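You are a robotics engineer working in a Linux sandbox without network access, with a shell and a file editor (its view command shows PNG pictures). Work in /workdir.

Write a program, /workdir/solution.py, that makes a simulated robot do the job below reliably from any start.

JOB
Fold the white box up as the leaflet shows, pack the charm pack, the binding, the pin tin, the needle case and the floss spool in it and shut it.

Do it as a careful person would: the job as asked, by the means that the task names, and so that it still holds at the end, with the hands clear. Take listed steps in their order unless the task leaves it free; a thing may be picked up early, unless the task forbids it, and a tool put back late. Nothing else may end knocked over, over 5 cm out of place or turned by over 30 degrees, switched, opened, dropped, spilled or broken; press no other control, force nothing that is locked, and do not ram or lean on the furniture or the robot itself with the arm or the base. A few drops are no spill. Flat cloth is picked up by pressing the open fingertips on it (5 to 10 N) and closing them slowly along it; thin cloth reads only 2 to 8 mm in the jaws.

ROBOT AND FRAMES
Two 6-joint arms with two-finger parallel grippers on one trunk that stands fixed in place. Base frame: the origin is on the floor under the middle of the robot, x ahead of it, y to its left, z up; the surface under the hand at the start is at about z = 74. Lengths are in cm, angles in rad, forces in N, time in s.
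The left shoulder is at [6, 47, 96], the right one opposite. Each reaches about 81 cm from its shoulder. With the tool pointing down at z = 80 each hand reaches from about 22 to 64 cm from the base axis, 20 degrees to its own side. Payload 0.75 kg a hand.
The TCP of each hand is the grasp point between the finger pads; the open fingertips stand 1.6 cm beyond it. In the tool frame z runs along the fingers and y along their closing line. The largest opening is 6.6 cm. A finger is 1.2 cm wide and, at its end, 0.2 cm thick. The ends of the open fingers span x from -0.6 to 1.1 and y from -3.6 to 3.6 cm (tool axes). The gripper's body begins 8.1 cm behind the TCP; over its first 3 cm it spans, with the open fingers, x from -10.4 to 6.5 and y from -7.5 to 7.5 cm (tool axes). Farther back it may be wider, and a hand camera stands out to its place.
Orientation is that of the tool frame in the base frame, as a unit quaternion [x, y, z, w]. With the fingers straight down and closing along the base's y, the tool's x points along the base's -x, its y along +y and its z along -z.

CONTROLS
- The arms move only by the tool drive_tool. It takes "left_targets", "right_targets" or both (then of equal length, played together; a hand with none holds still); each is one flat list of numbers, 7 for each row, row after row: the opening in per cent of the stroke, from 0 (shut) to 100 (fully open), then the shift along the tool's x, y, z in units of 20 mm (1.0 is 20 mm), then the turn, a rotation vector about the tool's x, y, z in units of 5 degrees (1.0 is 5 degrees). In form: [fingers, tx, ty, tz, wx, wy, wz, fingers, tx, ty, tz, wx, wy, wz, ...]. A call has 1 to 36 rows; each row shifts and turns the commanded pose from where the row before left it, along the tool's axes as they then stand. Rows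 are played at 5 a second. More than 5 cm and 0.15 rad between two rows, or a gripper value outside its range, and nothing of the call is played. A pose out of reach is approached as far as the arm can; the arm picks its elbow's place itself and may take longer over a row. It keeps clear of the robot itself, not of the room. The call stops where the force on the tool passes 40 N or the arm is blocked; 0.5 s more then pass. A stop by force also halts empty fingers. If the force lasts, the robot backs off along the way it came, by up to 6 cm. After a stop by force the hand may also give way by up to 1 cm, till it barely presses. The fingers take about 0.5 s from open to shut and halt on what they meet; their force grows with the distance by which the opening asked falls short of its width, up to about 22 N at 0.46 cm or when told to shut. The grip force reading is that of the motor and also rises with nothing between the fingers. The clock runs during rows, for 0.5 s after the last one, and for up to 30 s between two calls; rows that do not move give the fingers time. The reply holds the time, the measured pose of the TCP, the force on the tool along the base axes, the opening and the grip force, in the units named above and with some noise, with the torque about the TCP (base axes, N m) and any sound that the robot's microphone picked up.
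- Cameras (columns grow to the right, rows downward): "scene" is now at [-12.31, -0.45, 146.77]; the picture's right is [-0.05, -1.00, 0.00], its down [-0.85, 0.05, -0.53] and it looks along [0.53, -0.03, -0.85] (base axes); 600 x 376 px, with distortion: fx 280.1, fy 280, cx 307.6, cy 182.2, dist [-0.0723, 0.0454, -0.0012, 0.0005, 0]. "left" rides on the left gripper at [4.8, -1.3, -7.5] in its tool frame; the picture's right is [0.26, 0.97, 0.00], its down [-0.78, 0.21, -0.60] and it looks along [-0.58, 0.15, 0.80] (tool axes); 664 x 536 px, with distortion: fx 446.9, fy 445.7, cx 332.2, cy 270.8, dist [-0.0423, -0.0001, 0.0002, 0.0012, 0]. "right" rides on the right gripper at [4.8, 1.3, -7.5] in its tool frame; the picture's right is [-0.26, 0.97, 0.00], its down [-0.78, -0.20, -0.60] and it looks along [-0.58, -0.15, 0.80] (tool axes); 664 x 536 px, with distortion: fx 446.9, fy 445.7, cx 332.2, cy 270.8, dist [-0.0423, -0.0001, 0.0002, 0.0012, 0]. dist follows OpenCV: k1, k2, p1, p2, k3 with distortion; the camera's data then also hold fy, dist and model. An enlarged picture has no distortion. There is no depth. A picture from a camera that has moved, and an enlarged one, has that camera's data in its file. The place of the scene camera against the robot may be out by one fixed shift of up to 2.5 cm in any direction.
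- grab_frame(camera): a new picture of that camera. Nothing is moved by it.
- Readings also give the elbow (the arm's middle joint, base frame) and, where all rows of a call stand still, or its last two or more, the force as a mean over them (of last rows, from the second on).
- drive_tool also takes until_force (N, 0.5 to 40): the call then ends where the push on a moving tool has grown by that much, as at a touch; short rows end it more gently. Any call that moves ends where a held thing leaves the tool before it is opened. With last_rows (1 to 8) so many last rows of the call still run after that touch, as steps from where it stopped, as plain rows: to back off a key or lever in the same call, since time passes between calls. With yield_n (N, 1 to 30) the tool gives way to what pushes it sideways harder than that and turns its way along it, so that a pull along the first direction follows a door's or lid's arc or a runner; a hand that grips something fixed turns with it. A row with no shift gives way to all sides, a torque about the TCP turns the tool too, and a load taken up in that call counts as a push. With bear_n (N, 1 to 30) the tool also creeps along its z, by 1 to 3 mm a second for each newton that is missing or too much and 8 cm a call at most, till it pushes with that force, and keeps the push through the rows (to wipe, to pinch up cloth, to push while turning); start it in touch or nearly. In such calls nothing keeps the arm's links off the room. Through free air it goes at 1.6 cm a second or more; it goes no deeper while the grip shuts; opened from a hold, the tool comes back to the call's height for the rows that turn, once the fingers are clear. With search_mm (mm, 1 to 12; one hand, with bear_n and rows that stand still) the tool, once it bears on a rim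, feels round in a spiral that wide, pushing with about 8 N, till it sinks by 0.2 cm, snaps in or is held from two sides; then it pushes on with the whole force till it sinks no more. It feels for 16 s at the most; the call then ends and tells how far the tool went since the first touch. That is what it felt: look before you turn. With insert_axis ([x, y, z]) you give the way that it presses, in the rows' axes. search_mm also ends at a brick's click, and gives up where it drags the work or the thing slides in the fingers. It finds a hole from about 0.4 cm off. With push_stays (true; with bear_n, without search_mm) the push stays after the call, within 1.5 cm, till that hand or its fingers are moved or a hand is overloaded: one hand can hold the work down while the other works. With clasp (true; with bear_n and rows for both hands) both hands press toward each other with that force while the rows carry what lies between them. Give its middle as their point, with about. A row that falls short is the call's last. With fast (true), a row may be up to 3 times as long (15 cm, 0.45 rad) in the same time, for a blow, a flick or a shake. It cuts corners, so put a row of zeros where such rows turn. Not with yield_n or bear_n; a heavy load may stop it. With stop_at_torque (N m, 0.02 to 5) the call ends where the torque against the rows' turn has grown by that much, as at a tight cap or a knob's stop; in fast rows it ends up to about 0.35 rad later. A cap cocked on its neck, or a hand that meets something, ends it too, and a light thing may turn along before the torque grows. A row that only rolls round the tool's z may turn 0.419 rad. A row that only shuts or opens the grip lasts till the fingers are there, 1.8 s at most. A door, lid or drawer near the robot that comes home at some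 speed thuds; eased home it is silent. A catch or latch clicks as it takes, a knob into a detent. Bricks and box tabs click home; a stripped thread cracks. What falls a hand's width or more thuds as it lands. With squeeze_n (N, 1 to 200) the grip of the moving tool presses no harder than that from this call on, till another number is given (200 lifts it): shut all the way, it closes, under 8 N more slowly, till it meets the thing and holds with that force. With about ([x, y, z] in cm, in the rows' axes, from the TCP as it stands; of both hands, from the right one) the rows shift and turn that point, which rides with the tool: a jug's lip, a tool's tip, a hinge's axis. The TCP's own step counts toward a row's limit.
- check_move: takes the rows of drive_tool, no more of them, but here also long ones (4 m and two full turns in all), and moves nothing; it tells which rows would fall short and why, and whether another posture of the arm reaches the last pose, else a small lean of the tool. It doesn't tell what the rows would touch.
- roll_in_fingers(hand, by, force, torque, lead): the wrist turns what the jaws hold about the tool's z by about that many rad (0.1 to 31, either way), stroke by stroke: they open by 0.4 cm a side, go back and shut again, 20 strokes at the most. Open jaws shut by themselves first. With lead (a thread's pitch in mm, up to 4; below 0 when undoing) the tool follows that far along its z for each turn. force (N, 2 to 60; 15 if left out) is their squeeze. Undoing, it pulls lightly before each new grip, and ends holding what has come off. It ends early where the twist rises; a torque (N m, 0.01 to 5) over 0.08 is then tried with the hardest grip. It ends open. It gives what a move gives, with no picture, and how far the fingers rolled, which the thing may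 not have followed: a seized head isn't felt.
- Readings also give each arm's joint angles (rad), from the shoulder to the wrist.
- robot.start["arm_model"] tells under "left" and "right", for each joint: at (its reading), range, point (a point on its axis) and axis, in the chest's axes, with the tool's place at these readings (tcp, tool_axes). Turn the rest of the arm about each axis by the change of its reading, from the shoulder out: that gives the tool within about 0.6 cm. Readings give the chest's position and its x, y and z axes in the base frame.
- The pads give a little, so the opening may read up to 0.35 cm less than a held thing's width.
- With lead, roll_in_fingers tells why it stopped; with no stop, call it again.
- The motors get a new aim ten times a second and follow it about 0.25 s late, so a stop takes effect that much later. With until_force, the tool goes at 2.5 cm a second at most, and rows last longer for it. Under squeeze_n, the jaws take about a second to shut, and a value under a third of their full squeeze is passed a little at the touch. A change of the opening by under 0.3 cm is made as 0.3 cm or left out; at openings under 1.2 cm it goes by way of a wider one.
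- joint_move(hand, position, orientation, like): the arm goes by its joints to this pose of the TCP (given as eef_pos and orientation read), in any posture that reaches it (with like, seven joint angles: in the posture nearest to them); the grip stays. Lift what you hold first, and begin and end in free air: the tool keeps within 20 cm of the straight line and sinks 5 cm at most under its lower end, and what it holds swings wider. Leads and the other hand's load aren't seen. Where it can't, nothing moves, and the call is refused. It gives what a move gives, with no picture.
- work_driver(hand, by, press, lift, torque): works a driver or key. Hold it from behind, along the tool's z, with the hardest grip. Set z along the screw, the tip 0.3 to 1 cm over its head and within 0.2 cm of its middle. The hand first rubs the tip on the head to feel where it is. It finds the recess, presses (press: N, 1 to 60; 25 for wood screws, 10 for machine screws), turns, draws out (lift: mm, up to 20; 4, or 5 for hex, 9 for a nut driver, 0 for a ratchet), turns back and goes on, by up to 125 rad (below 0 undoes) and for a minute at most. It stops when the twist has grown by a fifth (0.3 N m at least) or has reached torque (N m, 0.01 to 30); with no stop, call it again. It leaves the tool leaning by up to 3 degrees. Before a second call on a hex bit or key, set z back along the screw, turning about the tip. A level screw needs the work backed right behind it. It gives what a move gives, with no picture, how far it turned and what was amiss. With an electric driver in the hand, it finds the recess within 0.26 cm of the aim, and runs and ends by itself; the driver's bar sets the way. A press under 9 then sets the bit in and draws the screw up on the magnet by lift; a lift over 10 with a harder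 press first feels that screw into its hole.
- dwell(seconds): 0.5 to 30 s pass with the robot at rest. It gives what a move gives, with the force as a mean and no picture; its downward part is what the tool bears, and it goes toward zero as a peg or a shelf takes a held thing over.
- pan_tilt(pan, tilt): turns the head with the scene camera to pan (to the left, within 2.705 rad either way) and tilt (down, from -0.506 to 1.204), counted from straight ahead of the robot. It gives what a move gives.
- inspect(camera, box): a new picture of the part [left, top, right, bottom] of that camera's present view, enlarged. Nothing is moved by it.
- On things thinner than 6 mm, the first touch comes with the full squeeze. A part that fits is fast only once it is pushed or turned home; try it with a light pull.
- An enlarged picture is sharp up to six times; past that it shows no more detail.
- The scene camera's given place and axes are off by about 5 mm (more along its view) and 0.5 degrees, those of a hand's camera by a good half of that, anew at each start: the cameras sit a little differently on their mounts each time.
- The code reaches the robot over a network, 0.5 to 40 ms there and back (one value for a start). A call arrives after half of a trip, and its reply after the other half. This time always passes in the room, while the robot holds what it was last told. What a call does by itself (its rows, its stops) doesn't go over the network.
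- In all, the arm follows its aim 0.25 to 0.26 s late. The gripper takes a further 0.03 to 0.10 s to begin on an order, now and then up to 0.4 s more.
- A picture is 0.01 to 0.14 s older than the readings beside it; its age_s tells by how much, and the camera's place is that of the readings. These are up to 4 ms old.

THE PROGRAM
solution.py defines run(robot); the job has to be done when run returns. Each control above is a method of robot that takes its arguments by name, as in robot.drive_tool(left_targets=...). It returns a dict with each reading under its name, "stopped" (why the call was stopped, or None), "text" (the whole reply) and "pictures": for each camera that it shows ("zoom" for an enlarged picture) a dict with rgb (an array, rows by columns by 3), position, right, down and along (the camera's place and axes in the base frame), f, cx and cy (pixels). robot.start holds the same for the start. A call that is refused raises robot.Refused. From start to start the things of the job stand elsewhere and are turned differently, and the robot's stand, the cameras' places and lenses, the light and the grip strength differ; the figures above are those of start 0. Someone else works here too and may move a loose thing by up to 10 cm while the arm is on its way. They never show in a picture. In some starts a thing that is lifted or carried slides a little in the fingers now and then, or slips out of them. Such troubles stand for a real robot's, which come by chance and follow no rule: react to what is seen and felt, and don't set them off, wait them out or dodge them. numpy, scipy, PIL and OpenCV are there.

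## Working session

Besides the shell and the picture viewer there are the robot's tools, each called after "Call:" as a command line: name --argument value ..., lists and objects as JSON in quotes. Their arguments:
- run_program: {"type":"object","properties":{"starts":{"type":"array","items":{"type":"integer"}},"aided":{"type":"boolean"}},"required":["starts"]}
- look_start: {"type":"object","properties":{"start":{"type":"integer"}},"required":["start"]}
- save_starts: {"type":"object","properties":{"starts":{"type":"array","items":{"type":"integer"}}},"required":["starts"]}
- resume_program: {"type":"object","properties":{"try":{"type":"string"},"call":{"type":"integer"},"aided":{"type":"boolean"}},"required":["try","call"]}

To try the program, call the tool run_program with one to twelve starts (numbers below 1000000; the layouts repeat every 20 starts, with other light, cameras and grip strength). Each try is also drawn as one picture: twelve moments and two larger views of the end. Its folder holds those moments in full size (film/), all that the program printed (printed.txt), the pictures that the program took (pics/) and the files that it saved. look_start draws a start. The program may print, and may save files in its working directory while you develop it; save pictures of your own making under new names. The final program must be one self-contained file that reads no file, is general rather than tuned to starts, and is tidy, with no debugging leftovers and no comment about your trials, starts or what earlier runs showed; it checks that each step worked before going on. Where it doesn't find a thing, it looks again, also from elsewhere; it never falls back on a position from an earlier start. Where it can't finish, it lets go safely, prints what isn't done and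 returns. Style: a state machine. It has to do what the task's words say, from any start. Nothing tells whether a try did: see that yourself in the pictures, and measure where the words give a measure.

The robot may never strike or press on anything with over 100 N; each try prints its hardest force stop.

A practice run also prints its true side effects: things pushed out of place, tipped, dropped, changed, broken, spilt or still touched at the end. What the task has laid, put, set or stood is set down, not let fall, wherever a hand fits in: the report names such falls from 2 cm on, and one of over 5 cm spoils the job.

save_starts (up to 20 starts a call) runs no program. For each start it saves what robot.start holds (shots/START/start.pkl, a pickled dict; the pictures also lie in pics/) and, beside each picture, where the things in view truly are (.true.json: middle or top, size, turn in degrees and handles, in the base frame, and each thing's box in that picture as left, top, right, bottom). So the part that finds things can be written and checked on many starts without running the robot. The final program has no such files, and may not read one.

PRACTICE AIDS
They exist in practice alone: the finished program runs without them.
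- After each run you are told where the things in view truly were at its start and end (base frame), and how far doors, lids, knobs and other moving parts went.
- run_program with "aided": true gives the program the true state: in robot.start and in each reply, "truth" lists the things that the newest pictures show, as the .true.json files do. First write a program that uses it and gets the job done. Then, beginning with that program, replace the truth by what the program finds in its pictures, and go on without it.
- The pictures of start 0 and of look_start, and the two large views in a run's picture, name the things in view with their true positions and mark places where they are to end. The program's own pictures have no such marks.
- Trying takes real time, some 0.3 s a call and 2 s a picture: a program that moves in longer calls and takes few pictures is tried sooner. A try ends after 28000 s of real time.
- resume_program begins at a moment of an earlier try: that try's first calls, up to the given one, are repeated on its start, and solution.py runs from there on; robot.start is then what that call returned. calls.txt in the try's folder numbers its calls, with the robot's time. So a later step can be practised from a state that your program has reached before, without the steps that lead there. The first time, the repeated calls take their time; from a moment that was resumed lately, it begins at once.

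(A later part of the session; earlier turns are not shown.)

```bash
cd /workdir && cat src/e_fold.py
```

```text
# ---------------------------------------------------------------- working the card

def press_on(hand, p, R, force, width):
    """Sets the fingertips on the card at p and presses it to the table."""
    hand.fly(Aim(p + 7.5 * UP, R, width), squeeze_n=200)
    hand.settle(Aim(p + 1.2 * UP, R))
    hand.go(Aim(p + 0.1 * UP, R), Aim(p + 0.1 * UP, R, None, [(-5 * UP, p)]), step=0.5)
    p, trim = hand.pose()[0], 0
    for _ in range(3):
        hand.go(Aim(p, R, None, [(-(force + trim) * UP, p)]))
        short = force + 2 - hand.force[2]
        if abs(short) < 3:
            break
        trim += 0.8 * short
    return p, force + trim


def lift_off(hand, height=7.5):
    p, R = hand.pose()
    hand.fly(Aim(p, R), Aim(p + 0.8 * UP, R), Aim(p * [1, 1, 0] + height * UP, R))


def slide(hand, place):
    """Pins the floor with both fingertips and slides the box to that place. It cannot be turned that way."""
    box, R = hand.rig.box, upright(-90)
    p, force = press_on(hand, vec(0, 0, 0), R, 9, OPEN)
    way = box.inside(Box(place).origin)
    hand.go(*[Aim(p + way * t, R, None, [(force * (0.2 * unit(way) - UP), p + way * t)]) for t in steps(0, 1, 0.07)])
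    lift_off(hand)
    hand.rig.box = Box((*place[:2], box.place[2]), box.angle)


def take_hold(hand, p, R, width, back=7):
    """Comes in along the fingers and shuts them at p."""
    hand.fly(Aim(p - back * R[:, 2], R, width), squeeze_n=200)
    hand.settle(Aim(p, R))
    hand.go(Aim(p, R, width / 2), *[Aim(p, R, 0)] * 3)


def let_go(hand, width, back=7):
    p, R = hand.pose()
    hand.fly(Aim(p, R, width / 2), Aim(p, R, width), Aim(p, R), Aim(p - back * R[:, 2], R))


FRONT_GRIP = Aim(vec(-3, -9.3, 2.5), upright(0, 10, 0))


def side_grip(box, side):
    return Aim(PANELS[side].out * (9.15 + 2.5 * cosd(box.angle[side])) + vec(0, -2, 2.2), upright(-90))


def carry(hand, grip, place):
    """Takes the box by a wall that stands and moves it over the table to that place."""
    box = hand.rig.box
    take_hold(hand, grip.p, grip.R, 3.5)
    p, R = hand.pose()
    way, yaw = box.inside(Box(place).outside(p)) - p, place[2] - box.place[2]
    hand.go(*[Aim(p + way * t, turn(UP, yaw * t) @ R) for t in steps(0, 1, 0.1)])
    let_go(hand, 3.5)
    hand.rig.box = Box(place, box.angle)


def hold_front(hand):
    """Takes the locked front wall and bears down on it."""
    take_hold(hand, FRONT_GRIP.p, FRONT_GRIP.R, 3.5)
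    p = hand.pose()[0]
    hand.go(Aim(p, FRONT_GRIP.R, 0, [(-10 * UP, p)]))


class Stroke:
    """Bends a flap up with one hand: one fingertip pins the card inside the crease, the other one takes the
    flap's edge, and the hand rolls about the first. A stroke from past the upright goes on to press the flap over."""
    PIN, BITE = 17, 21

    def __init__(self, hand, crease):
        panel = PANELS[crease]
        self.hand, self.out, self.rest = hand, panel.out, hand.rig.box.angle[crease]
        self.hinge = panel.hinge * [1, 1, 0]
        self.span = (panel.corners @ panel.out[:2]).max() - panel.hinge @ panel.out
        self.flat = self.rest < 12
        self.lean, self.trim, self.tip, self.inside = -3 if self.flat else -1.5, 0, self.hinge, 0
        self.flip = hand.best_way_round(lambda flip: [
            Aim(self.hinge, grip_axes(flip * self.across(lean), self.across(lean - 90))) for lean in (-5, 20, 45)])

    def across(self, lean):
        return self.out * cosd(lean) + UP * sind(lean)

    def aim(self, lean, width, opening=None, press=0, share=0, pull=0, height=0):
        """The pose with the inner fingertip in its place. 'share' of the pressure is for the outer one."""
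        tip, across = self.tip + height * UP, self.across(lean)
        pushes = [(-(press + self.trim) * UP - pull * self.out, tip + share * width * self.out)] if press else ()
        return Aim(tip + across * width / 2, grip_axes(self.flip * across, self.across(lean - 90)),
                   width if opening is None else opening, pushes)

    def adjust(self, press, gain):
        short = press + 2 - self.hand.force[2]
        self.trim = np.clip(self.trim + gain * short, -5, 8 if self.flat else 5)
        return abs(short)

    def set_down(self):
        """Stands the inner fingertip on the card and shuts the outer one against the flap's edge."""
        hand, reach = self.hand, self.span * cosd(self.rest)
        room = self.span * cosd(self.rest - 8 * (30 < self.rest < 58))
        inside = 1.1 if self.flat else min(self.span - (self.rest < 55) * 1.5, 5.9 - room)
        self.tip, width = self.hinge - inside * self.out, min(OPEN, inside + room + 0.7)
        press, share = (self.BITE, 0.4) if self.flat else (self.PIN, 0)
        hand.fly(self.aim(0, width, height=7.5), squeeze_n=8 if self.rest < 30 else 10 if self.rest < 45 else 14)
        hand.settle(self.aim(0, width, height=1.2))
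        hand.go(self.aim(0, width, height=-0.1), self.aim(0, width, press=10, height=-0.1), step=0.5)
        self.tip = hand.fingertip(-self.out)
        self.inside = (self.hinge - self.tip) @ self.out
        nipped = self.inside + reach - 0.1
        tight = self.span - 0.9 if self.flat else min(nipped - 0.5, self.inside + self.span * cosd(52))
        hand.go(*[self.aim(self.lean, w, width, press, share) for w in (width, width)],
                *[self.aim(self.lean, w, tight, press, share) for w in (width - 0.3, nipped, nipped, nipped)])
        for _ in range(3):
            if self.adjust(press, 0.9) < 3:
                break
            hand.go(self.aim(self.lean, hand.width, tight, press, share))
        if not self.flat and self.rest < 45:
            self.rest = max(self.rest, np.degrees(np.arccos(min((hand.width + 0.2 - self.inside) / self.span, 1))))

    def roll_edge(self, top):
        hand, width = self.hand, self.hand.width
        if self.flat:
            bite, self.trim = self.BITE + self.trim, 0
            hand.go(*[self.aim(self.lean, width, self.span - 0.9, bite, 0.4, pull) for pull in (3.5, 7)],
                    *[self.aim(lean, width - 0.2, self.span - 0.9, np.interp(lean, [10, 24, top], [bite, self.BITE, 14]),
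                               pull=np.interp(lean, [20, top], [7, 3])) for lean in steps(self.lean, top, 3)], squeeze_n=16)
        else:
            hand.go(*[self.aim(lean, width - 0.5 * lean / 45, width - 0.9, self.PIN, pull=1)
                      for lean in steps(self.lean, top, 6.2)])
        self.lean = top

    def squeeze(self, lean, least, force):
        """Rolls on to that lean while the fingers close; tells whether they did close."""
        hand, width = self.hand, self.hand.width
        goal = min(width, max(least, width - 0.7))
        hand.go(*[self.aim(self.lean + (lean - self.lean) * t, width + (goal - width) * t, goal - 0.25, self.PIN, pull=1)
                  for t in steps(0, 1, 0.34)], squeeze_n=force)
        self.lean = lean
        return hand.width < width - 0.2

    def width_for(self, angle, lean):
        """The opening at which the outer fingertip, on the flap's back, bends it to that angle."""
        normal = vec(sind(angle), -cosd(angle))
        return (HALF_CARD - normal @ [-self.inside, HALF_CARD]) / (normal @ [cosd(lean), sind(lean)])

    def roll_face(self):
        top = 43
        least = self.width_for(134, top)
        for lean in steps(0, top, 15):
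            self.adjust(self.PIN + 3 * lean / top, 0.5)
            self.squeeze(lean, least, 10 if self.rest < 45 and lean < 35 else 14)
        for _ in range(6):
            if self.hand.width < least + 0.25 or not self.squeeze(top, least, 14):
                break

    def press_over(self, last):
        """Shuts the fingers till the flap is bent to the angle 'last'. Rolling back a little eases the joints."""
        hand, top, width = self.hand, self.lean, self.hand.width
        goal, self.lean, self.trim = self.width_for(last, 36), 36, 0
        for t in steps(0, 1, 0.34):
            opening = width + (goal - width) * t
            hand.go(*[self.aim(top + (self.lean - top) * t, opening, opening - 0.25, 22, 0.5)] * 4, squeeze_n=200)
        hand.rig.note(f'goal {goal:.2f} inside {self.inside:.2f} tip {(hand.fingertip(-self.out) - self.tip).round(2)}')
        hand.rig.wait(15)

    def let_go(self):
        hand, width, self.trim = self.hand, self.hand.width, 0
        lean = max(self.lean - 6, min(self.lean, 20))
        hand.go(*[self.aim(self.lean + (lean - self.lean) * t, width + (OPEN - width) * t, press=10)
                  for t in steps(0, 1, 0.5 / max(OPEN - width, 0.5))], squeeze_n=200)
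        hand.go(self.aim(3, OPEN, press=9), self.aim(3, OPEN))
        lift_off(hand)

    def run(self, last):
        self.set_down()
        if self.rest < 30:
            self.roll_edge(42)
        else:
            self.roll_face()
            if self.rest >= 55:
                self.press_over(last)
        self.let_go()


def fold_ear(hand, ear, last):
    """Takes an ear by its faces and swings it round to the angle 'last'."""
    box, side, end = hand.rig.box, PANELS[PANELS[ear].parent], PANELS[ear].out
    wall = min(box.angle[PANELS[ear].parent], 86)
    upward, outward = side.out * cosd(wall) + UP * sind(wall), side.out * sind(wall) - UP * cosd(wall)
    near_side = side.out[0] < 0

    def aim(angle, height):
        along = end * cosd(angle) - outward * sind(angle)
        p = side.hinge + 9.3 * end + height * upward + 4.6 * along
        away = (p - box.inside(hand.arm.points[0])) * [1, 1, 0]
        lean = np.arcsin(np.clip((np.linalg.norm(away) - 52) / 21.6, 0, 0.7))
        R = grip_axes(np.cross(along, upward), np.tan(lean) * unit(away) - UP + 0.4 * near_side * along)
        return Aim(p, R @ turn(UP, 180) if (R[:, 0] @ along > 0) == near_side else R)

    start = max(box.angle[ear], -20)
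    first, width = aim(start, 3), 3.6 + 0.13 * (start - box.angle[ear])
    hand.fly(Aim(vec(first.p[0], 0, 16), first.R, width))
    take_hold(hand, first.p, first.R, width, back=5.5)
    height = 3 + (hand.pose()[0] - first.p)[2]
    hand.go(*[aim(angle, height) for angle in steps(start, last, 5)])
    hand.rig.wait(6)
    hand.go(*[aim(angle, height) for angle in steps(last, 88, 5.5)])
    let_go(hand, 3, back=5.5)
    hand.fly(Aim(vec(first.p[0], 2, 16), hand.pose()[1]))


def ray(angle):
    """The direction in the V-UP plane at that angle from V."""
    return vec(0, cosd(angle), sind(angle))


def by_finger(tip, side, lean, width=OPEN, flip=1):
    """The pose that has the finger on the V side (+1) or on the other (-1) at 'tip'; leaning is toward -V."""
    return Aim(tip - side * ray(lean) * width / 2, grip_axes(flip * ray(lean), ray(lean - 90)), width)


def on_inner_wall(front, roll, distance, off=HALF_CARD):
    """A point on the inner wall's outer face, given the front wall's angle and that of the two top creases."""
    return (PANELS['front'].hinge + 4.79 * ray(180 - front) + 0.67 * ray(180 - front - roll / 2)
            + distance * ray(180 - front - roll) + off * ray(270 - front - roll))


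def raise_front_flap(hand):
    """Slips a finger under the lifted edge of the inner wall and brings the front wall up."""
    angle = hand.rig.box.angle
    edge = on_inner_wall(angle['front'], angle['top'] + angle['inner'], 4.48) * [1, 1, 0]
    hand.fly(by_finger(edge + vec(0, -1.2, 7), -1, 30), squeeze_n=200)
    hand.settle(by_finger(edge + vec(0, -1.2, 0.8), -1, 30))
    hand.go(*[by_finger(edge + vec(0, v, z), -1, 30) for v, z in ((-1.2, 0.05), (0.3, 0.05), (0.5, 0.4))], step=0.5)
    hand.go(*[by_finger(on_inner_wall(front, np.interp(front, [3, 15, 70, 90], [20, 32, 39, 50]),
                                      np.interp(front, [3, 40, 90], [3.6, 3.1, 3.8])), -1, max(30, front / 2.4))
              for front in (3, *steps(3, 90, 7.5))])
    hand.rig.wait(6)
    tip = hand.fingertip(-V)
    hand.fly(*[by_finger(tip + vec(0, v, z), -1, 30) for v, z in ((-2, 1), (-6, 2), (-14, 4))])


def roll_inner_wall(hand):
    """Rolls the inner wall over the ears with one finger, the other backing the front wall, and squeezes the two
    walls together. The finger strokes toward the free edge, so that the outer one of the two creases yields first."""
    angle, across = hand.rig.box.angle, -4.9 * U
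    front0, roll0 = angle['front'], angle['top'] + angle['inner']

    def aim(front, roll, width=OPEN, off=0, load=1):
        distance = np.interp(roll, [20, 50, 100, 135], [0.8, 1.1, 2.4, 4.1])
        tip = across + on_inner_wall(front, roll, distance, HALF_CARD + off)
        tip = tip - 0.25 * np.clip((170 - front - roll) / 60, 0, 1) * V
        lean = np.interp(roll, [90, 165], [28, 0]) + (90 - front) / 2.5 * (roll0 > 70)
        pushes = [(load * np.interp(roll, [110, 140, 180], [7, 13, 17]) * ray(90 - front - roll), tip)]
        if roll >= 90 or roll0 > 70:
            gap = HALF_CARD + np.interp(roll, [90, 120], [2, 0]) * (roll0 <= 70) + off
            width = min(OPEN, ((tip - PANELS['front'].hinge) @ ray(90 - front) + gap) / cosd(90 - front - lean))
            pushes.append((load * np.interp(roll, [90, 120, 150, 180], [4, 10, 15, 18]) * V,
                           across + on_inner_wall(front, 0, -0.7)))
        return by_finger(tip, 1, lean, width)._replace(width=width - np.interp(roll, [100, 180], [0, 0.4]), pushes=pushes)

    first, roll1 = aim(front0, roll0, 3, 2, 0), roll0 + 12
    hand.fly(first._replace(p=first.p + vec(0, -3, 4)), squeeze_n=200)
    hand.settle(first)
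    hand.go(*[aim(front0 + (90 - front0) * t, roll0 + (roll1 - roll0) * t, 3 + 3.6 * t, load=t)
              for t in steps(-0.14, 1, 0.1)])
    for rolls in np.array_split(steps(roll1, 180, 5), 9):
        hand.go(*[aim(90, roll) for roll in rolls])
    hand.go(*[aim(90, 180)._replace(width=0)] * 30)


def rock_front(hand, clicks):
    """Rocks the double wall that the hand holds till its tabs click into their slots; tells whether they did.
    'clicks' is the count of clicks that had been heard before."""
    p, R = hand.pose()
    for lean in range(0, -15, -2):
        if hand.rig.clicks == clicks:
            hand.go(*[Aim(p, turn(U, lean) @ R)] * 8)
    hand.go(*[Aim(p, R)] * 2)
    let_go(hand, 3, back=8)
    return hand.rig.clicks > clicks
```

```bash
cd /workdir && cat src/f_lid.py src/g_pack.py
```

```text
# ---------------------------------------------------------------- working the lid

LID = 18.14  # from the lid's hinge to the ridge, where the tuck begins


def on_lid(slope, distance, off=HALF_CARD, back=None):
    """A point outside the lid when that points at the angle 'slope' and the back wall at the angle 'back'."""
    if back is None:
        back = np.interp(slope, [0, 20, 45, 114], [0, 13, 27, 90])
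    return PANELS['back'].hinge + 4.8 * ray(back) + distance * ray(slope) + off * ray(slope - 90)


def on_tuck(slope, tuck, distance, off=HALF_CARD, back=None):
    return on_lid(slope, LID, 0, back) + distance * ray(slope + tuck) + off * ray(slope + tuck - 90)


def astride(rear, front, flip):
    """The pose that has one fingertip at each of these points."""
    lean = np.degrees(np.arctan2(*(rear - front)[:0:-1]))
    return by_finger(rear, 1, lean, np.linalg.norm(rear - front), flip)


def lift_lid(hand, holder, last):
    """'holder' tips the box till the lid's end is off the table; the other hand slips a finger under it, swings
    the lid up to the slope 'last' and lets it back."""
    angle = hand.rig.box.angle
    first, foot, (grip, axes) = angle['back'] + angle['lid'], vec(0, -9.8, 0), holder.pose()
    tilt = max(8 - first / 2, 0)
    edge = foot + turn(U, tilt) @ (on_tuck(first, angle['tuck'], 3.9, 0, angle['back']) - foot) - 2.3 * UP

    def tipped(by, press):
        return Aim(foot + turn(U, by) @ (grip - foot), turn(U, by) @ axes, 0, [(-press * UP, grip)])

    def under(v, z, flip):
        return by_finger(edge + vec(0, v, z), 1, -55, OPEN, flip)

    def hooked(slope, flip):
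        return by_finger(on_lid(slope, LID - 1), 1, np.interp(slope, [35, 100], [-55, -25]), OPEN, flip)

    flip = hand.best_way_round(lambda flip: [under(0, 0, flip), hooked(60, flip), hooked(last, flip)])
    holder.go(*[tipped(by, 2) for by in steps(0, tilt, 1.5)])
    hand.fly(under(5.5, 8, flip), squeeze_n=200)
    hand.settle(under(5, -2.8, flip))
    hand.go(under(-3.5, -2.4, flip), hooked(max(first, 15), flip), step=1)
    holder.go(*[tipped(by, 2) for by in steps(tilt, 0, 1.5)], tipped(0, 10))
    hand.go(*[hooked(slope, flip) for slope in steps(max(first, 15), last, 4)])
    hand.rig.wait(10)
    hand.go(*[hooked(slope, flip) for slope in steps(last, 50, 5)])
    p, R = hand.pose()
    hand.fly(Aim(p - 9 * R[:, 2], R))


def fold_wing(hand, wing, last):
    """Takes a wing of the raised lid by its faces, at its upper end, and swings it round to the angle 'last'."""
    angle, side = hand.rig.box.angle, PANELS[wing].out
    slope = angle['back'] + angle['lid']
    hinge = on_lid(slope, 14.7, 0, angle['back']) + 8.58 * side

    def aim(bent, flip):
        out = side * cosd(bent) + ray(slope + 90) * sind(bent)
        tilt = np.interp(bent, [0, 140], [10, 30])
        return Aim(hinge + 2.7 * out,
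                   grip_axes(flip * np.cross(out, ray(slope)), -ray(slope) * cosd(tilt) - out * sind(tilt)))

    flip = hand.best_way_round(lambda flip: [aim(bent, flip) for bent in (0, 50, 100, 150)])
    first = aim(angle[wing], flip)
    hand.fly(Aim(first.p + 12 * ray(slope) + 3 * side, first.R, 5))
    take_hold(hand, first.p, first.R, 5, back=6)
    hand.go(*[aim(bent, flip) for bent in steps(angle[wing], last, 5)])
    hand.rig.wait(10)
    hand.go(*[aim(bent, flip) for bent in steps(last, 85, 5.5)])
    let_go(hand, 3, back=9)


def fold_tuck(hand, last):
    """Takes the tuck of the raised lid by its faces and bends it to the angle 'last'; the lid dips for that."""
    angle = hand.rig.box.angle
    first, back = angle['back'] + angle['lid'], angle['back']

    def aim(tuck, flip):
        dip = np.interp(first + tuck, [100, first + last], [0, max(first + last - 145, 0)])
        return by_finger(on_tuck(first - dip, tuck, 1.2, 0, back - dip / 2), 1, first - dip + tuck - 90, 0, flip)

    flip = hand.best_way_round(lambda flip: [aim(tuck, flip) for tuck in (0, 60, last)])
    take_hold(hand, *aim(angle['tuck'], flip)[:2], OPEN)
    hand.go(*[aim(tuck, flip) for tuck in steps(angle['tuck'], last, 5)])
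    hand.rig.wait(8)
    hand.go(*[aim(tuck, flip) for tuck in steps(last, 60, 5)])
    let_go(hand, 4.5)


def swing_lid(hand, holder):
    """Hooks a finger under the lid's end and swings the lid over the tray and back, which sets its two creases.
    'holder' lets go of the front wall on the way."""
    angle = hand.rig.box.angle
    first, tuck = angle['back'] + angle['lid'], angle['tuck']

    def hooked(slope, flip, gap=0, width=OPEN):
        tip = on_lid(slope, LID, HALF_CARD + gap) - np.interp(slope, [60, 100], [2.5, 1.9]) * ray(max(slope, 55))
        return by_finger(tip, 1, -35, width, flip)

    def caged(slope, flip, back=90):
        return astride(on_lid(slope, LID - 1.9, back=back), on_tuck(slope, tuck, 2.3, back=back), flip)

    flip = hand.best_way_round(lambda flip: [hooked(20, flip), hooked(70, flip), caged(115, flip), caged(165, flip)])
    start = hooked(max(first - 4, 12), flip, 0.5)
    hand.fly(start._replace(p=start.p - 7 * start.R[:, 2] + 2 * V), start._replace(p=start.p + 2 * V), squeeze_n=200)
    hand.settle(start)
    hand.go(*[hooked(slope, flip) for slope in steps(first, 120, 4)])
    hand.go(*[hooked(120, flip, 0, width) for width in steps(OPEN, caged(122, flip).width, 0.5)], caged(122, flip),
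            squeeze_n=5)
    let_go(holder, 2.5, back=3.5)
    holder.fly(Aim(holder.pose()[0] + vec(0, -10, 2), holder.pose()[1]))
    hand.rig.park(holder)
    hand.go(*[caged(slope, flip) for slope in steps(122, 165, 3)], squeeze_n=200)
    hand.rig.wait(15)
    hand.go(*[caged(slope, flip, slope / 2 + 5) for slope in steps(165, 110, 4)])
    p, R = hand.pose()
    hand.fly(Aim(p + vec(0, 2, 2), R), Aim(p + vec(0, 6, 8), R, OPEN))


def shut_lid(left, right, bend):
    """The left hand lays the lid over and then backs the box; the right one takes the ridge between its
    fingertips, bends the tuck to the angle 'bend', leads it in behind the front wall and presses the lid home."""
    rig, angle = left.rig, left.rig.box.angle
    back, first, tuck = angle['back'], angle['back'] + angle['lid'], angle['tuck']
    behind, held = upright(90, 45, -90), 163
    flip = right.best_way_round(lambda flip: [by_finger(vec(0, -9, 6), 1, lean, 0, flip) for lean in (10, 40)])

    def on_top(slope, gap=0):
        p = on_lid(slope, 4.5, 0.35 + gap, np.interp(slope, [first, 150, 165], [back, 85, 88]))
        return Aim(p, behind, OPEN, [(np.interp(slope, [first, 165], [0, 4]) * ray(slope + 90), p)])

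    def fingertips(slope, bent):
        return on_lid(slope, LID - 2.3, back=89), on_tuck(slope, bent, 2.6, back=89)

    stop = by_finger(vec(0, -10.1, 3), 1, 42, 0, flip)
    right.fly(stop._replace(p=stop.p + vec(0, -3, 6)), squeeze_n=200)
    right.settle(stop)
    start = on_top(first, 1.2)
    left.fly(start._replace(p=start.p + vec(0, 12, 20)), start._replace(p=start.p + vec(0, 6, 2)), squeeze_n=200)
    left.settle(start)
    left.go(*[on_top(slope) for slope in steps(first, 160, 3)])
    rig.note('over')
    above = astride(*fingertips(held, tuck), flip)
    right.fly(stop._replace(p=stop.p + vec(0, -4, 2)), Aim(above.p + vec(0, -8, 5), above.R, above.width),
              Aim(above.p + vec(0, 1, 5), above.R))
    right.settle(above)
    rig.note('caged')
    backstop = vec(0, 10.3, 3.7)
    left.fly(Aim(left.pose()[0] + vec(0, 1, 1.5), behind), Aim(vec(0, 12.5, 7.5), behind), Aim(backstop + 1.5 * V, behind))
    left.settle(Aim(backstop, behind))
    rig.note('backed')
    shift = (left.pose()[0] - backstop) * V
    right.go(*[astride(*(fingertips(held, bent) + shift), flip) for bent in steps(tuck, bend - 8, 6)])
    for _ in range(4):
        short = (left.pose()[0] - backstop + fingertips(held, bend)[1] - right.fingertip(-V))[1]
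        rig.note(f'short {short:.2f} tips {right.fingertip(V).round(1)} {right.fingertip(-V).round(1)}')
        if short < 0.15:
            break
        shift = shift + (0.7 * short - 0.3) * V
        right.go(astride(*(fingertips(held, bend) + shift), flip))
    right.go(*[astride(*(fingertips(slope, bend) + shift), flip) for slope in steps(held, 169.5, 1)])
    rig.note(f'lowered {right.fingertip(V).round(1)} {right.fingertip(-V).round(1)}')
    rear, front = fingertips(169.5, bend) + shift
    for rear_z, front_v, front_z in ((7.0, 0, 5.6), (6.4, -0.5, 5.7), (6.2, -3, 5.7), (5.0, -3.3, 4.4)):
        way = np.linspace([rear, front], [(*rear[:2], rear_z), (0, shift[1] - 8.5 + front_v, front_z)], 5)[1:]
        right.go(*[astride(*tips, flip) for tips in way])
        rear, front = way[-1]
        rig.note(f'{right.fingertip(V).round(1)} {right.fingertip(-V).round(1)}')
    right.go(*[astride(rear, front, flip)._replace(pushes=[(-6 * UP, rear)])] * 3)
    rig.note(f'pressed {right.fingertip(V).round(1)}')
    rig.wait(15)
    left.fly(Aim(backstop + 3 * V, behind), Aim(vec(0, 15, 12), behind))
    lift_off(right, 12)


# ---------------------------------------------------------------- the things to pack

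# Logarithms of red over green and of blue over green.
COLOURS = {'grey': (-0.04, 0.02), 'beige': (0.09, -0.17), 'wood': (0.2, -0.45), 'orange': (0.29, -1.1),
           'pink': (0.6, 0.16), 'red': (1.0, 0), 'blue': (-0.18, 0.28), 'green': (-0.33, -0.28)}

# A way that a thing may lie: the colour at the rim of its top, whether its sides have that colour too, its width
# between the fingers, its length (none if it is round) and its height.
Shape = namedtuple('Shape', 'colour sides width length height')
# 'level' is the height at which the sight line to the patch of its colour meets its axis, 'patch' the area of
# that patch, and 'spot' its place in the box.
Thing = namedtuple('Thing', 'colour level patch spot shapes')
SEARCHED = (22, -32), (62, 24)  # corners of the part of the table where the things are sought
THINGS = {
    'charm pack': Thing('orange', 1.8, 14, (-3.6, 2.8), [Shape('orange', False, 5.25, 5.25, 1.8)]),
    'binding': Thing('pink', 1.4, 28, (3.7, 2.6), [Shape('pink', True, 5.0, None, 2.2)]),
    'pin tin': Thing('blue', 1.1, 13, (-4.4, -3.5), [Shape('blue', True, 4.9, None, 1.9)]),
    'needle case': Thing('green', 0.8, 21, (5.3, -3.6), [Shape('green', True, 2.8, 5.6, 1.7)]),
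    'floss spool': Thing('red', -0.3, 1.8, (0.8, -4.3), [Shape('white', False, 3.2, None, 2.4),
                                                         Shape('red', False, 2.7, 2.0, 1.6)]),
}


def colour_map(view, colour):
    """A picture that is higher by 1 where that colour shows than around it."""
    level = np.log(cv2.GaussianBlur(view.rgb.astype(np.float32), (0, 0), 1) + 4)
    if colour == 'white':
        return level[..., 2] / 0.3
    tint = level[..., ::2] - level[..., 1:2]
    nearest = np.argmin([((tint - np.float32(own)) ** 2).sum(2) for own in COLOURS.values()], 0)
    return ((nearest == list(COLOURS).index(colour)) & (level.max(2) > 3.4)).astype(np.float32)


def sample(picture, view, points):
    pixels = view.project(points)
    return map_coordinates(picture, [pixels[..., 1], pixels[..., 0]], order=1)


def spot_thing(thing, view, box, taken):
    """The place where a patch of the thing's colour shows best, away from the places that are taken, and its share
    of the area that it should have. In the box, where walls and other things hide some of it, that counts double."""
    cell, shape = 0.25, thing.shapes[0]
    points = np.stack(np.meshgrid(*(np.arange(a, b, cell) for a, b in zip(*SEARCHED)), TABLE + 0.5 + thing.level), -1)[:, :, 0]
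    plan = sample(colour_map(view, thing.colour), view, points)
    radius = np.hypot(*np.mgrid[-24:25, -24:25]) * cell - max(shape.width, shape.length or 0) / 2
    area = cv2.filter2D(plan, -1, np.interp(radius, [-2, 0.7, 1.3, 2.2, 2.8], [1.1, 0.9, -1, -1, 0])) * cell ** 2
    area *= 1 + (np.abs(box.inside(points)[..., :2]).max(2) < 9)
    for place in taken:
        area *= np.linalg.norm(points[..., :2] - place, axis=2) > 3.3
    best = np.unravel_index(area.argmax(), area.shape)
    return points[best][:2], area[best] / thing.patch


def shape_rim(shape):
    """Points round the shape, and the directions outward there."""
    if shape.length is None:
        out = np.array([(cosd(a), sind(a), 0) for a in range(0, 360, 9)])
        return out * shape.width / 2, out
    out = np.repeat([U, V, -U, -V], 10, 0)
    along = np.cross(UP, out) * np.tile(np.linspace(-0.85, 0.85, 10), 4)[:, None]
    return (out + along) * [shape.width / 2, shape.length / 2, 0], out


def fit_shape(shape, view, near):
    """How well the shape shows near that place, the middle of its foot and the bearing of its width."""
    picture, (rim, out) = colour_map(view, shape.colour), shape_rim(shape)
    best = 0, vec(*near, TABLE + 0.6), 0
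    for reach, step, rise, swing, margins in ((3.5, 0.35, 0, 90, [0.35]), (0.4, 0.08, 0.8, 10, [0.06, 0.2])):
        _, foot, bearing = best
        grid, best = np.arange(-reach, reach + step / 2, step), (0, foot, bearing)
        feet = foot + np.stack(np.meshgrid(grid, grid, np.arange(-rise, rise + 0.1, 0.2)), -1).reshape(-1, 1, 3)
        for yaw in np.linspace(-swing, swing, 21) + bearing if shape.length else [0]:
            R = turn(UP, yaw)
            side_shows = shape.sides & (((view.eye - foot - rim @ R.T) * (out @ R.T)).sum(1) > 0)
            edge = feet + rim @ R.T + shape.height * ~side_shows[:, None] * UP
            score = np.mean([np.clip(sample(picture, view, edge - m * out @ R.T)
                                     - sample(picture, view, edge + m * out @ R.T), 0, 1) for m in margins], (0, 2))
            if score.max() > best[0]:
                best = score.max(), feet[score > score.max() - 0.02, 0].mean(0), yaw
    return best


def find_things(rig):
    """The places of the things; what the scene camera does not show is sought with the right hand's."""
    def views():
        yield rig.zoom(np.array([(a[0], b[1], TABLE) for a in SEARCHED for b in SEARCHED]), 0)
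        for x, y, yaw in ((36, 3, 0), (36, -12, 0), (42, 0, -90)):
            rig.right.visit(x, y, 23, upright(yaw, 10, 60))
            yield rig.right.look()[0]

    places = {}
    for view in views():
        for name, thing in THINGS.items():
            if name not in places:
                place, share = spot_thing(thing, view, rig.box, places.values())
                if share > 0.45:
                    places[name] = place
        if len(places) == len(THINGS):
            break
    return places


def leaning(hand, p, yaw, lean):
    """The pose at p with the hand turned to that bearing and leaning at least that much toward its camera."""
    for lean in steps(lean - 2, 44, 2):
        if hand.reaches(Aim(p + 1.5 * V + 7 * UP, upright(yaw, lean, yaw + 180))):
            break
    return Aim(p, upright(yaw, lean, yaw + 180)), lean


def pick_up(hand, thing, near, others):
    """Looks at the thing from close by and takes it. Gives its shape, the lean of the hand and the offset from
    the fingertips to its foot in the tool's axes, or nothing if that did not work."""
    box = hand.rig.box
    lean = leaning(hand, vec(*thing.spot, 1), -90, 8)[1]
    above, _ = leaning(hand, box.inside(vec(*near, TABLE + 1.5)), -90, 18)
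    hand.fly(Aim(above.p - 9 * above.R[:, 2] + 2 * above.R[:, 0], above.R, OPEN), squeeze_n=200)
    view = hand.look()[0]
    (score, foot, bearing), shape = max(((fit_shape(shape, view, near), shape) for shape in thing.shapes),
                                        key=lambda fit: fit[0][0])
    hand.rig.note(f'score {score:.2f} foot {foot.round(2)} bearing {bearing:.0f} lean {lean:.0f}')
    if score < 0.45:
        return None
    foot = box.inside(foot)
    foot[2] = np.clip(foot[2], 0, 0.8)
    width = min(shape.width + 2, OPEN)

    def awkward(yaw):
        tips = foot + np.outer([-0.5, 0.5], width * upright(yaw)[:, 1])
        room = min([np.linalg.norm(box.outside(tips)[:, :2] - other, axis=1).min() for other in others] + [4.2])
        return abs(yaw + 90) / 90 - 2 * room + 9 * (yaw + box.place[2] < -108)

    stride = 15 if shape.length is None else 90 if shape.length == shape.width else 180
    first = 0 if shape.length is None else (bearing - box.place[2] - 90) % stride
    yaw = min(np.arange(first - 180, 90, stride), key=awkward)
    R = upright(yaw, lean, yaw + 180)
    p = foot + 0.65 * UP + 0.25 * upright(yaw)[:, 0]
    hand.settle(Aim(p + 3.2 * UP, R, width))
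    if hand.go(*[Aim(p, R)] * 3, step=0.8) and hand.pose()[0][2] > p[2] + 0.3 and hand.force[2] < 7:
        hand.take_stock()
        hand.go(Aim(p, R))
    if hand.pose()[0][2] < p[2] + 0.6 and hand.go(Aim(p, R, shape.width), *[Aim(p, R, 0)] * 4):
        if abs(hand.width - shape.width) < 0.7:
            p, R = hand.pose()
            return shape, lean, (foot - p) @ R * [1, 0, 1]
    let_go(hand, width, back=8)
    return None


def put_in(hand, spot, shape, lean, offset):
    """Carries what the hand holds over the wall and sets it down at its spot."""
    start, R = hand.pose(), upright(-90, lean, 90)
    p = vec(*spot, 2 * HALF_CARD + 0.1) - R @ offset
    over = 6 * UP
    if (hand.go(Aim(start[0] + UP, start[1]), Aim(start[0] * [1, 1, 0] + p * UP + over, start[1]), step=1.2)
            and hand.settle(Aim(p + over, R)) and hand.settle(Aim(p + 2.6 * UP, R))):
        hand.go(Aim(p, R), *[Aim(p, R, None, [(-4 * UP, p)])] * 3, step=0.7)
    let_go(hand, min(hand.width + 0.9, OPEN), back=7)
```

```bash
cd /workdir && cat src/h_job.py; cat dev.py; cat show.py; cat build.py
```

```text
# ---------------------------------------------------------------- the job

HOME = vec(34.8, 11.8, -5)  # where both hands reach the tray and the lid
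LOCKED = {'front': 90, 'top': 80, 'inner': 100,
          **dict.fromkeys(('left side', 'right side', 'left front ear', 'right front ear'), 90)}


class Job:
    """The state machine. Each state does one thing, checks it, and returns the state that comes next."""

    def __init__(self, robot):
        self.rig = Rig(robot)
        self.left, self.right = self.rig.left, self.rig.right
        self.tries = {}
        self.folded = set()

    @property
    def angle(self):
        return self.rig.box.angle

    def attempt(self, what, most):
        """Counts a try at something and gives up when there have been too many."""
        self.tries[what] = self.tries.get(what, 0) + 1
        if self.tries[what] > most:
            raise Trouble(f'could not {what}')
        return self.tries[what]

    def inspect_box(self, *cases):
        self.rig.park(self.left)
        self.rig.look(*cases)

    def bring(self, place, slack):
        """Moves the box to a place where the hands reach what comes next, unless it lies near enough."""
        for _ in range(5):
            walls = [side for side in ('right side', 'left side') if self.angle[side] > 75]
            if np.abs((self.rig.box.place - place) * [1, 1, bool(walls) / 3]).max() < slack:
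                return
            if 'front' in self.folded and self.right.reaches(FRONT_GRIP._replace(p=FRONT_GRIP.p + V)):
                carry(self.right, FRONT_GRIP, place)
                self.rig.park(self.right)
            elif walls:
                carry(self.left, side_grip(self.rig.box, walls[0]), place)
            else:
                slide(self.left, place)
            self.inspect_box()
        raise Trouble('could not move the box')

    def stands(self, crease, wanted):
        """Whether that crease has been seen to stay at the wanted angle."""
        if self.angle[crease] >= wanted:
            self.folded.add(crease)
        return crease in self.folded

    def find_blank(self):
        pan = 0.1 + 0.1 * self.attempt('find the blank', 4)
        for hand in (self.right, self.left):
            self.rig.park(hand)
        return self.fold_sides if self.rig.find_blank(pan) and self.rig.calibrate() else self.find_blank

    def fold_sides(self):
        for side, place, slack in (('left side', (44.5, 21, -5), 3), ('right side', (39.5, 21.5, -3), 2.5)):
            if not self.stands(side, 86):
                self.attempt(f'fold the {side}', 15)
                self.bring(place, slack)
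                before = self.angle[side]
                Stroke(self.left, side).run(151 + 3 * self.attempt(f'set the {side}', 8) if before >= 55 else 151)
                ears = {side.replace('side', ear): (-55, 5) for ear in ('front ear', 'back ear') if before > 30}
                self.inspect_box({side: (max(before - 6, 0), before + 45 if before < 28 else 112), **ears})
                return self.fold_sides
        return self.fold_front_ears

    def fold_ear(self, ear, wanted):
        last = 148 + 6 * (self.attempt(f'fold the {ear}', 4) - 1)
        fold_ear(self.left, ear, last)
        self.rig.park(self.left)

    def fold_front_ears(self):
        for ear, u in (('left front ear', 6), ('right front ear', -6)):
            if not self.stands(ear, 76):
                self.bring((36, 20.5, -3), 1.0)
                press_on(self.right, vec(u, -13.6, 0), upright(90, 30, 90), 14, 0)
                self.fold_ear(ear, 76)
                lift_off(self.right)
                self.rig.park(self.right)
                self.rig.look({ear: (self.angle[ear] - 5, 105)})
                return self.fold_front_ears
        return self.raise_front

    def raise_front(self):
        if self.angle['front'] > 30:
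            return self.lock_front
        self.bring((36, 20.5, -3), 1.0)
        if self.angle['top'] + self.angle['inner'] < 9:
            self.attempt('lift the edge of the inner wall', 9)
            Stroke(self.left, 'inner').run(0)
            self.inspect_box({'inner': (0, 40)})
        else:
            self.attempt('raise the front wall', 4)
            press_on(self.left, vec(0, 6, 0), upright(90, 15, -90), 12, OPEN)
            raise_front_flap(self.right)
            self.rig.park(self.right)
            lift_off(self.left)
            self.inspect_box({'front': (0, 70), 'inner': (5, 50)})
        return self.raise_front

    def lock_front(self):
        self.attempt('lock the front wall', 5)
        self.bring((33.7, 11.5, -4), 1.0)
        clicks = self.rig.clicks
        press_on(self.left, vec(0, 6, 0), upright(90, 15, -90), 16, OPEN)
        if self.angle['top'] + self.angle['inner'] < 150:
            roll_inner_wall(self.right)
        else:
            take_hold(self.right, vec(-5.7, -9.3, 1), upright(0), 3.5)
        locked = rock_front(self.right, clicks)
        self.rig.park(self.right)
        lift_off(self.left)
        if locked:
            self.angle.update(LOCKED)
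            self.folded.add('front')
            self.inspect_box()
            return self.fold_back_ears
        self.inspect_box(*[{'front': front, 'top': top, 'inner': inner} for front, top, inner in (
            ((20, 70), (-2, 8), (5, 45)), ((45, 80), (25, 60), (20, 70)), ((85, 91), (62, 78), (100, 112)))])
        return self.raise_front

    def fold_back_ears(self):
        for ear in ('left back ear', 'right back ear'):
            if not self.stands(ear, 76):
                self.bring((35, 13, -15), 1.5)
                hold_front(self.right)
                self.fold_ear(ear, 76)
                let_go(self.right, 3.5)
                self.rig.park(self.right)
                self.rig.look({ear: (self.angle[ear] - 5, 105)})
                return self.fold_back_ears
        return self.raise_back

    @property
    def slope(self):
        return self.angle['back'] + self.angle['lid']

    def inspect_lid(self, flaps):
        """Frees the box and looks at it, wherever the lid may have come to stand."""
        if self.right.opening == 0:
            let_go(self.right, 3.5)
        self.rig.park(self.right)
        self.inspect_box(*[{'back': back, 'lid': lid, **flaps} for back, lid in (
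            ((-2, 25), (-2, 30)), ((28, 55), (0, 30)), ((38, 65), (33, 65)))])

    def raise_back(self):
        if self.slope > 35:
            return self.fold_wings
        self.attempt('raise the back wall', 4)
        self.bring(HOME, 1.2)
        hold_front(self.right)
        lift_lid(self.left, self.right, 130)
        self.inspect_lid({'tuck': (self.angle['tuck'] - 10, self.angle['tuck'] + 15)})
        return self.raise_back

    def fold_wings(self):
        for wing in ('left wing', 'right wing'):
            if not self.stands(wing, 78):
                last = 150 + 5 * (self.attempt(f'fold the {wing}', 4) - 1)
                self.bring(HOME, 2)
                hold_front(self.right)
                fold_wing(self.left, wing, last)
                self.inspect_lid({wing: (self.angle[wing] - 5, 105), 'tuck': (-25, 10)})
                return self.raise_back
        return self.fold_tuck

    def fold_tuck(self):
        if self.stands('tuck', 48):
            return self.set_lid
        last = 112 + 8 * (self.attempt('fold the tuck', 4) - 1)
        self.bring(HOME, 2)
        hold_front(self.right)
        fold_tuck(self.left, last)
        self.inspect_lid({'tuck': (self.angle['tuck'] - 10, 0.6 * last - 6)})
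        return self.set_lid if self.stands('tuck', 48) else self.raise_back

    def set_lid(self):
        if self.slope > 85:
            return self.pack
        self.attempt('crease the hinge of the lid', 4)
        self.bring(HOME, 2)
        hold_front(self.right)
        swing_lid(self.left, self.right)
        self.inspect_lid({'tuck': (self.angle['tuck'] - 10, self.angle['tuck'] + 15)})
        return self.set_lid

    def pack(self):
        self.rig.park(self.right)
        self.inspect_box()
        self.bring(HOME - U, 1.5)
        places = find_things(self.rig)
        self.rig.note(' '.join(f"{n[:5]}{self.rig.box.inside(vec(*p, 0))[:2].round(1)}" for n, p in places.items()))
        for name, thing in THINGS.items():
            if name not in places:
                self.attempt(f'find the {name}', 3)
                return self.pack
            if np.linalg.norm(self.rig.box.inside(vec(*places[name], TABLE))[:2] - thing.spot) > 1.8:
                self.attempt(f'pack the {name}', 6)
                hold = pick_up(self.right, thing, places.pop(name), places.values())
                if hold:
                    put_in(self.right, thing.spot, *hold)
                return self.pack
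        return self.shut

    def shut(self):
        self.attempt('shut the lid', 4)
        shut_lid(self.left, self.right, 98)
        self.rig.park(self.right)
        self.rig.park(self.left)
        self.rig.wait(20)
        self.rig.look({'back': (84, 92), 'lid': (75, 95)}, {'back': (50, 80), 'lid': (40, 70)})
        return None if self.angle['back'] + self.angle['lid'] > 174 else self.shut

    def give_up(self):
        for hand in (self.left, self.right):
            if hand.pose()[0][2] < 8:
                let_go(hand, min(hand.width + 2, OPEN))
            self.rig.park(hand)

    def run(self):
        state = self.find_blank
        try:
            while state:
                state = state()
            print('The box is folded, packed and shut.')
        except (Trouble, self.rig.robot.Refused) as trouble:
            print(f'Not done, from the step {state.__name__} on: {trouble}')
            self.give_up()


def run(robot):
    Job(robot).run()
"""Dev wrapper: logs calls and truth to log.txt, pickles the job at each state for resume."""
import sys, pickle, time, traceback, numpy as np
import job as J
np.set_printoptions(precision=2, suppress=True, linewidth=200)
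NAMES={'left side':'left side','right side':'right side','front wall':'front','wall top':'top','inner wall':'inner','back wall':'back','lid':'lid','lid flap':'tuck','left lid wing':'left wing','right lid wing':'right wing',**{e:e for e in ('left front ear','right front ear','left back ear','right back ear')}}
SH={'left side':'Ls','right side':'Rs','front':'Fw','top':'Wt','inner':'Iw','back':'Bw','lid':'Lid','tuck':'Tk','left wing':'LW','right wing':'RW','left front ear':'LF','right front ear':'RF','left back ear':'LB','right back ear':'RB'}
class D: n=0; T={}; ang={}; old={}; oldp=np.zeros(3); f=None; pics=0; looks=[]
def log(*a):
    if D.f is None: D.f=open('log.txt','w')
    print(*a,file=D.f,flush=True)
def true_place():
    if 'white box' not in D.T: return np.zeros(3)
    t=D.T['white box']; yaw=t['yaw']; ys=[]
    for a,b,k in (('left side','right side',0),('front wall','back wall',90)):
        if 'white box '+a in D.fresh and 'white box '+b in D.fresh:
            d=np.array(D.T['white box '+b]['pivot'])-D.T['white box '+a]['pivot']
            ys.append((np.degrees(np.arctan2(d[1],d[0]))-k+180)%360-180)
    if ys and abs(np.mean(ys)-yaw)<1.5: yaw=np.mean(ys)
    return np.r_[t['centre'][:2],yaw]
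def take(r):
    if r.get('truth'): D.fresh={t['name'] for t in r['truth']}
    for t in r.get('truth') or []:
        D.T[t['name']]=t
        if t['name'][10:] in NAMES: D.ang[NAMES[t['name'][10:]]]=t['now']
    if r.get('truth'): back_angle()
def back_angle():
    if 'white box lid' in D.fresh and 'white box' in D.T and not D.T['white box'].get('tilt',0)>2:
        p=true_place(); d=J.Box(p).inside(np.array(D.T['white box lid']['pivot']))
        if 'white box back wall' not in D.fresh: D.ang['back']=np.degrees(np.arctan2(d[2]-0.15,d[1]-9.66))
def changes():
    out=''; p=true_place()
    if np.abs((p-D.oldp)/[1,1,4]).max()>0.15: out+=f'box{p.round(1)} '; D.oldp=p
    if D.T.get('white box',{}).get('tilt'): out+=f"tilt{D.T['white box']['tilt']} "
    for k,v in D.ang.items():
        if abs(v-D.old.get(k,0))>0.9: out+=f'{SH[k]}={v:.0f} '; D.old[k]=v
    return out
call0=J.Rig.call
def call(self,control,**kw):
    r=call0(self,control,**kw); D.n+=1; take(r); D.pics+=control=='inspect'
    f=sys._getframe(1); hand=None
    while f.f_code.co_name in ('go','fly','settle','visit','wait','park','zoom','<listcomp>','drive'):
        if isinstance(f.f_locals.get('self'),J.Hand): hand=f.f_locals['self']
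        f=f.f_back
    s=f'[{D.n}] {f.f_code.co_name}:{f.f_lineno}'
    for h in (self.left,self.right):
        if h.name+'_targets' in kw:
            p,R=h.pose(); g=self.box.inside(h.goal[0])
            s+=f" {h.name[0]} p={p.round(1)} e={(p-g).round(1)} F={h.force.round().astype(int)} w={h.width} g={float(h.read('finger_force')):.0f}"
    if control!='drive_tool': s+=' '+control
    if r.get('stopped'): s+=' STOP '+r['stopped'][8:90]
    s+=''.join(' '+l for l in r['text'].split('\n') if l.startswith('heard'))
    log(s,'|',changes())
    return r
J.Rig.call=call
J.Rig.note=lambda self,t:log('   #',t)
look0=J.Rig.look
def look(self,*a,**kw):
    t=time.process_time(); before=self.box; r=look0(self,*a,**kw); b=self.box; e=b.place-true_place()
    log(f'   LOOK {time.process_time()-t:.1f}s place={b.place.round(1)} err={e.round(2)}',' '.join(f'{SH[k]}={b.angle[k]:.0f}({b.angle[k]-D.ang.get(k,0):+.0f})' for k in sorted(b.angle) if abs(b.angle[k])>0.5 or abs(D.ang.get(k,0))>2))
    D.looks.append(dict(n=D.n,zooms=D.pics,before=(before.place,before.angle),args=a,place=true_place(),ang=dict(D.ang),err=self.scene_error,seen=(b.place,b.angle)))
    pickle.dump(D.looks,open('looks.pkl','wb'))
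    return r
J.Rig.look=look
solve0=J.Arm.solve
def solve(self,p,R,q):
    q,e=solve0(self,p,R,q)
    if (e>0.15 or abs(q[5])>3.05) and sys._getframe(1).f_code.co_name=='rows' and D.miss!=D.n: D.miss=D.n; log('   IK miss',p.round(1),round(e,2),q.round(2))
    return q,e
J.Arm.solve=solve; D.miss=-1; D.fresh=set()
def key(r): return np.r_[r['t']/300,r['left_joint angles'],r['right_joint angles']]
def find_state(r):
    import glob
    best=min(((np.abs(row[1:]-key(r)).max(),-int(f.split('/')[3][:3]),f.split('/')[3],int(row[0])) for f in glob.glob('/workdir/runs/*/states.txt') for row in np.loadtxt(f,ndmin=2)))
    print('resumed',best); return best[2:]
def save(job,state):
    rig=job.rig; robot,last=rig.robot,rig.last; rig.robot=None; rig.last={k:v for k,v in last.items() if k!='pictures'}
    rig.scene.maps={}; keep=rig.scene.rgb,rig.scene.fall,rig.scene.hidden; rig.scene.rgb=rig.scene.fall=rig.scene.hidden=None
    print(D.n,*key(last),file=open('states.txt','a'))
    pickle.dump((job,state,D.T,D.ang),open(f'state_{D.n:04d}.pkl','wb')); rig.robot,rig.last=robot,last
    rig.scene.rgb,rig.scene.fall,rig.scene.hidden=keep
def run(robot,resume=None,until=None,first=None,script=None):
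    take(robot.start)
    if resume is None and robot.start['t']>1: resume=find_state(robot.start)
    if resume:
        job,name,D.T,D.ang=pickle.load(open(f'/workdir/runs/{resume[0]}/state_{resume[1]:04d}.pkl','rb')); D.n=resume[1]; D.fresh=set(); take(robot.start)
        job.rig.robot=robot; fresh=J.Job.__new__(J.Job); name=first or name
    else: job=J.Job(robot); name='find_blank'
    try:
        if script: return script(job)
        while name and name!=until:
            log(f'== {name} @{D.n}'); s=getattr(job,name)(); name=s and s.__name__
            save(job,name)
        log('== END',name,D.n)
    except Exception as e:
        log(traceback.format_exc()); print('FAILED',repr(e))
    print(name,D.n,true_place().round(1),' '.join(f'{SH[k]}={v:.0f}' for k,v in D.ang.items() if abs(v)>1))
"""python3 show.py RUN [from to] : digest or a range of calls"""
import sys,re,glob
for d in sorted(glob.glob(f'/workdir/runs/{sys.argv[1]}*')):
    L=open(d+'/log.txt').read().split('\n'); print('#####',d[14:])
    if len(sys.argv)>2:
        n=0
        for l in L:
            m=re.match(r'\[(\d+)\]',l); n=int(m.group(1)) if m else n
            if int(sys.argv[2])<=n<=int(sys.argv[3]) and not re.search(r'(inspect_box|look):\d+',l): print(re.sub(r'\s+',' ',re.sub(r':\d+','',l)).replace('[ ','[').replace(' ]',']')[:170])
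        continue
    out=""; e0=(0,0,0); state=None; ang={}; peak={}; n=0
    for l in L:
        m=re.match(r'== (\w+) @(\d+)',l)
        if m:
            if m.group(1)!=state: state=m.group(1); out+=f'\n{state}:'
            out+=f' @{m.group(2)}'; peak={}
        elif l.startswith('['):
            n=int(re.match(r'\[(\d+)',l).group(1))
            for k,v in re.findall(r'(\w+)=(-?\d+) ',l.split('|')[-1]+' '): peak[k]=max(peak.get(k,-99),int(v))
            if 'STOP' in l: x=re.search(r'at (\d+) N',l); out+=f" !{n}{'F' if 'force' in l else 'H' if 'held' in l else '?'}"
            if 'heard' in l: out+=' '+re.search(r'heard: ([^|]*)',l).group(1).strip()
            if 'carry' in l or 'slide' in l: out+=' mv'
        elif 'LOOK' in l:
            e=[float(x) for x in re.search(r'err=\[(.*?)\]',l).group(1).split()]
            A={k:(int(v),int(x)) for k,v,x in re.findall(r'(\w+)=(-?\d+)\(([-+]\d+)\)',l)}
            for k,(v,x) in A.items():
                if abs(v-x-ang.get(k,(0,0))[0]+ang.get(k,(0,0))[1])>2 or abs(x-ang.get(k,(0,0))[1])>3: out+=f" {k}{v-x}({x:+d})"+(f"^{peak[k]}" if peak.get(k,0)>v-x+8 else '')
            ang=A
            if max(abs(e[0]-e0[0]),abs(e[1]-e0[1]),abs(e[2]-e0[2])/4)>0.25: out+=f" E{e[0]:.1f},{e[1]:.1f},{e[2]:.1f}"; e0=e
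        elif 'IK miss' in l: out+=f' IK{n+1}'
        elif l.startswith('   #'): out+=' ['+l[5:]+']'
        elif l.startswith(('job.','== END')) or 'Error' in l: out+='\n'+l
    print(out.strip())
import glob
text=''.join(open(f).read() for f in sorted(glob.glob('/workdir/src/[a-z]_*.py')))
open('/workdir/job.py','w').write(text)
open('/workdir/final.py','w').write(''.join(l for l in text.splitlines(True) if 'rig.note(' not in l))
```

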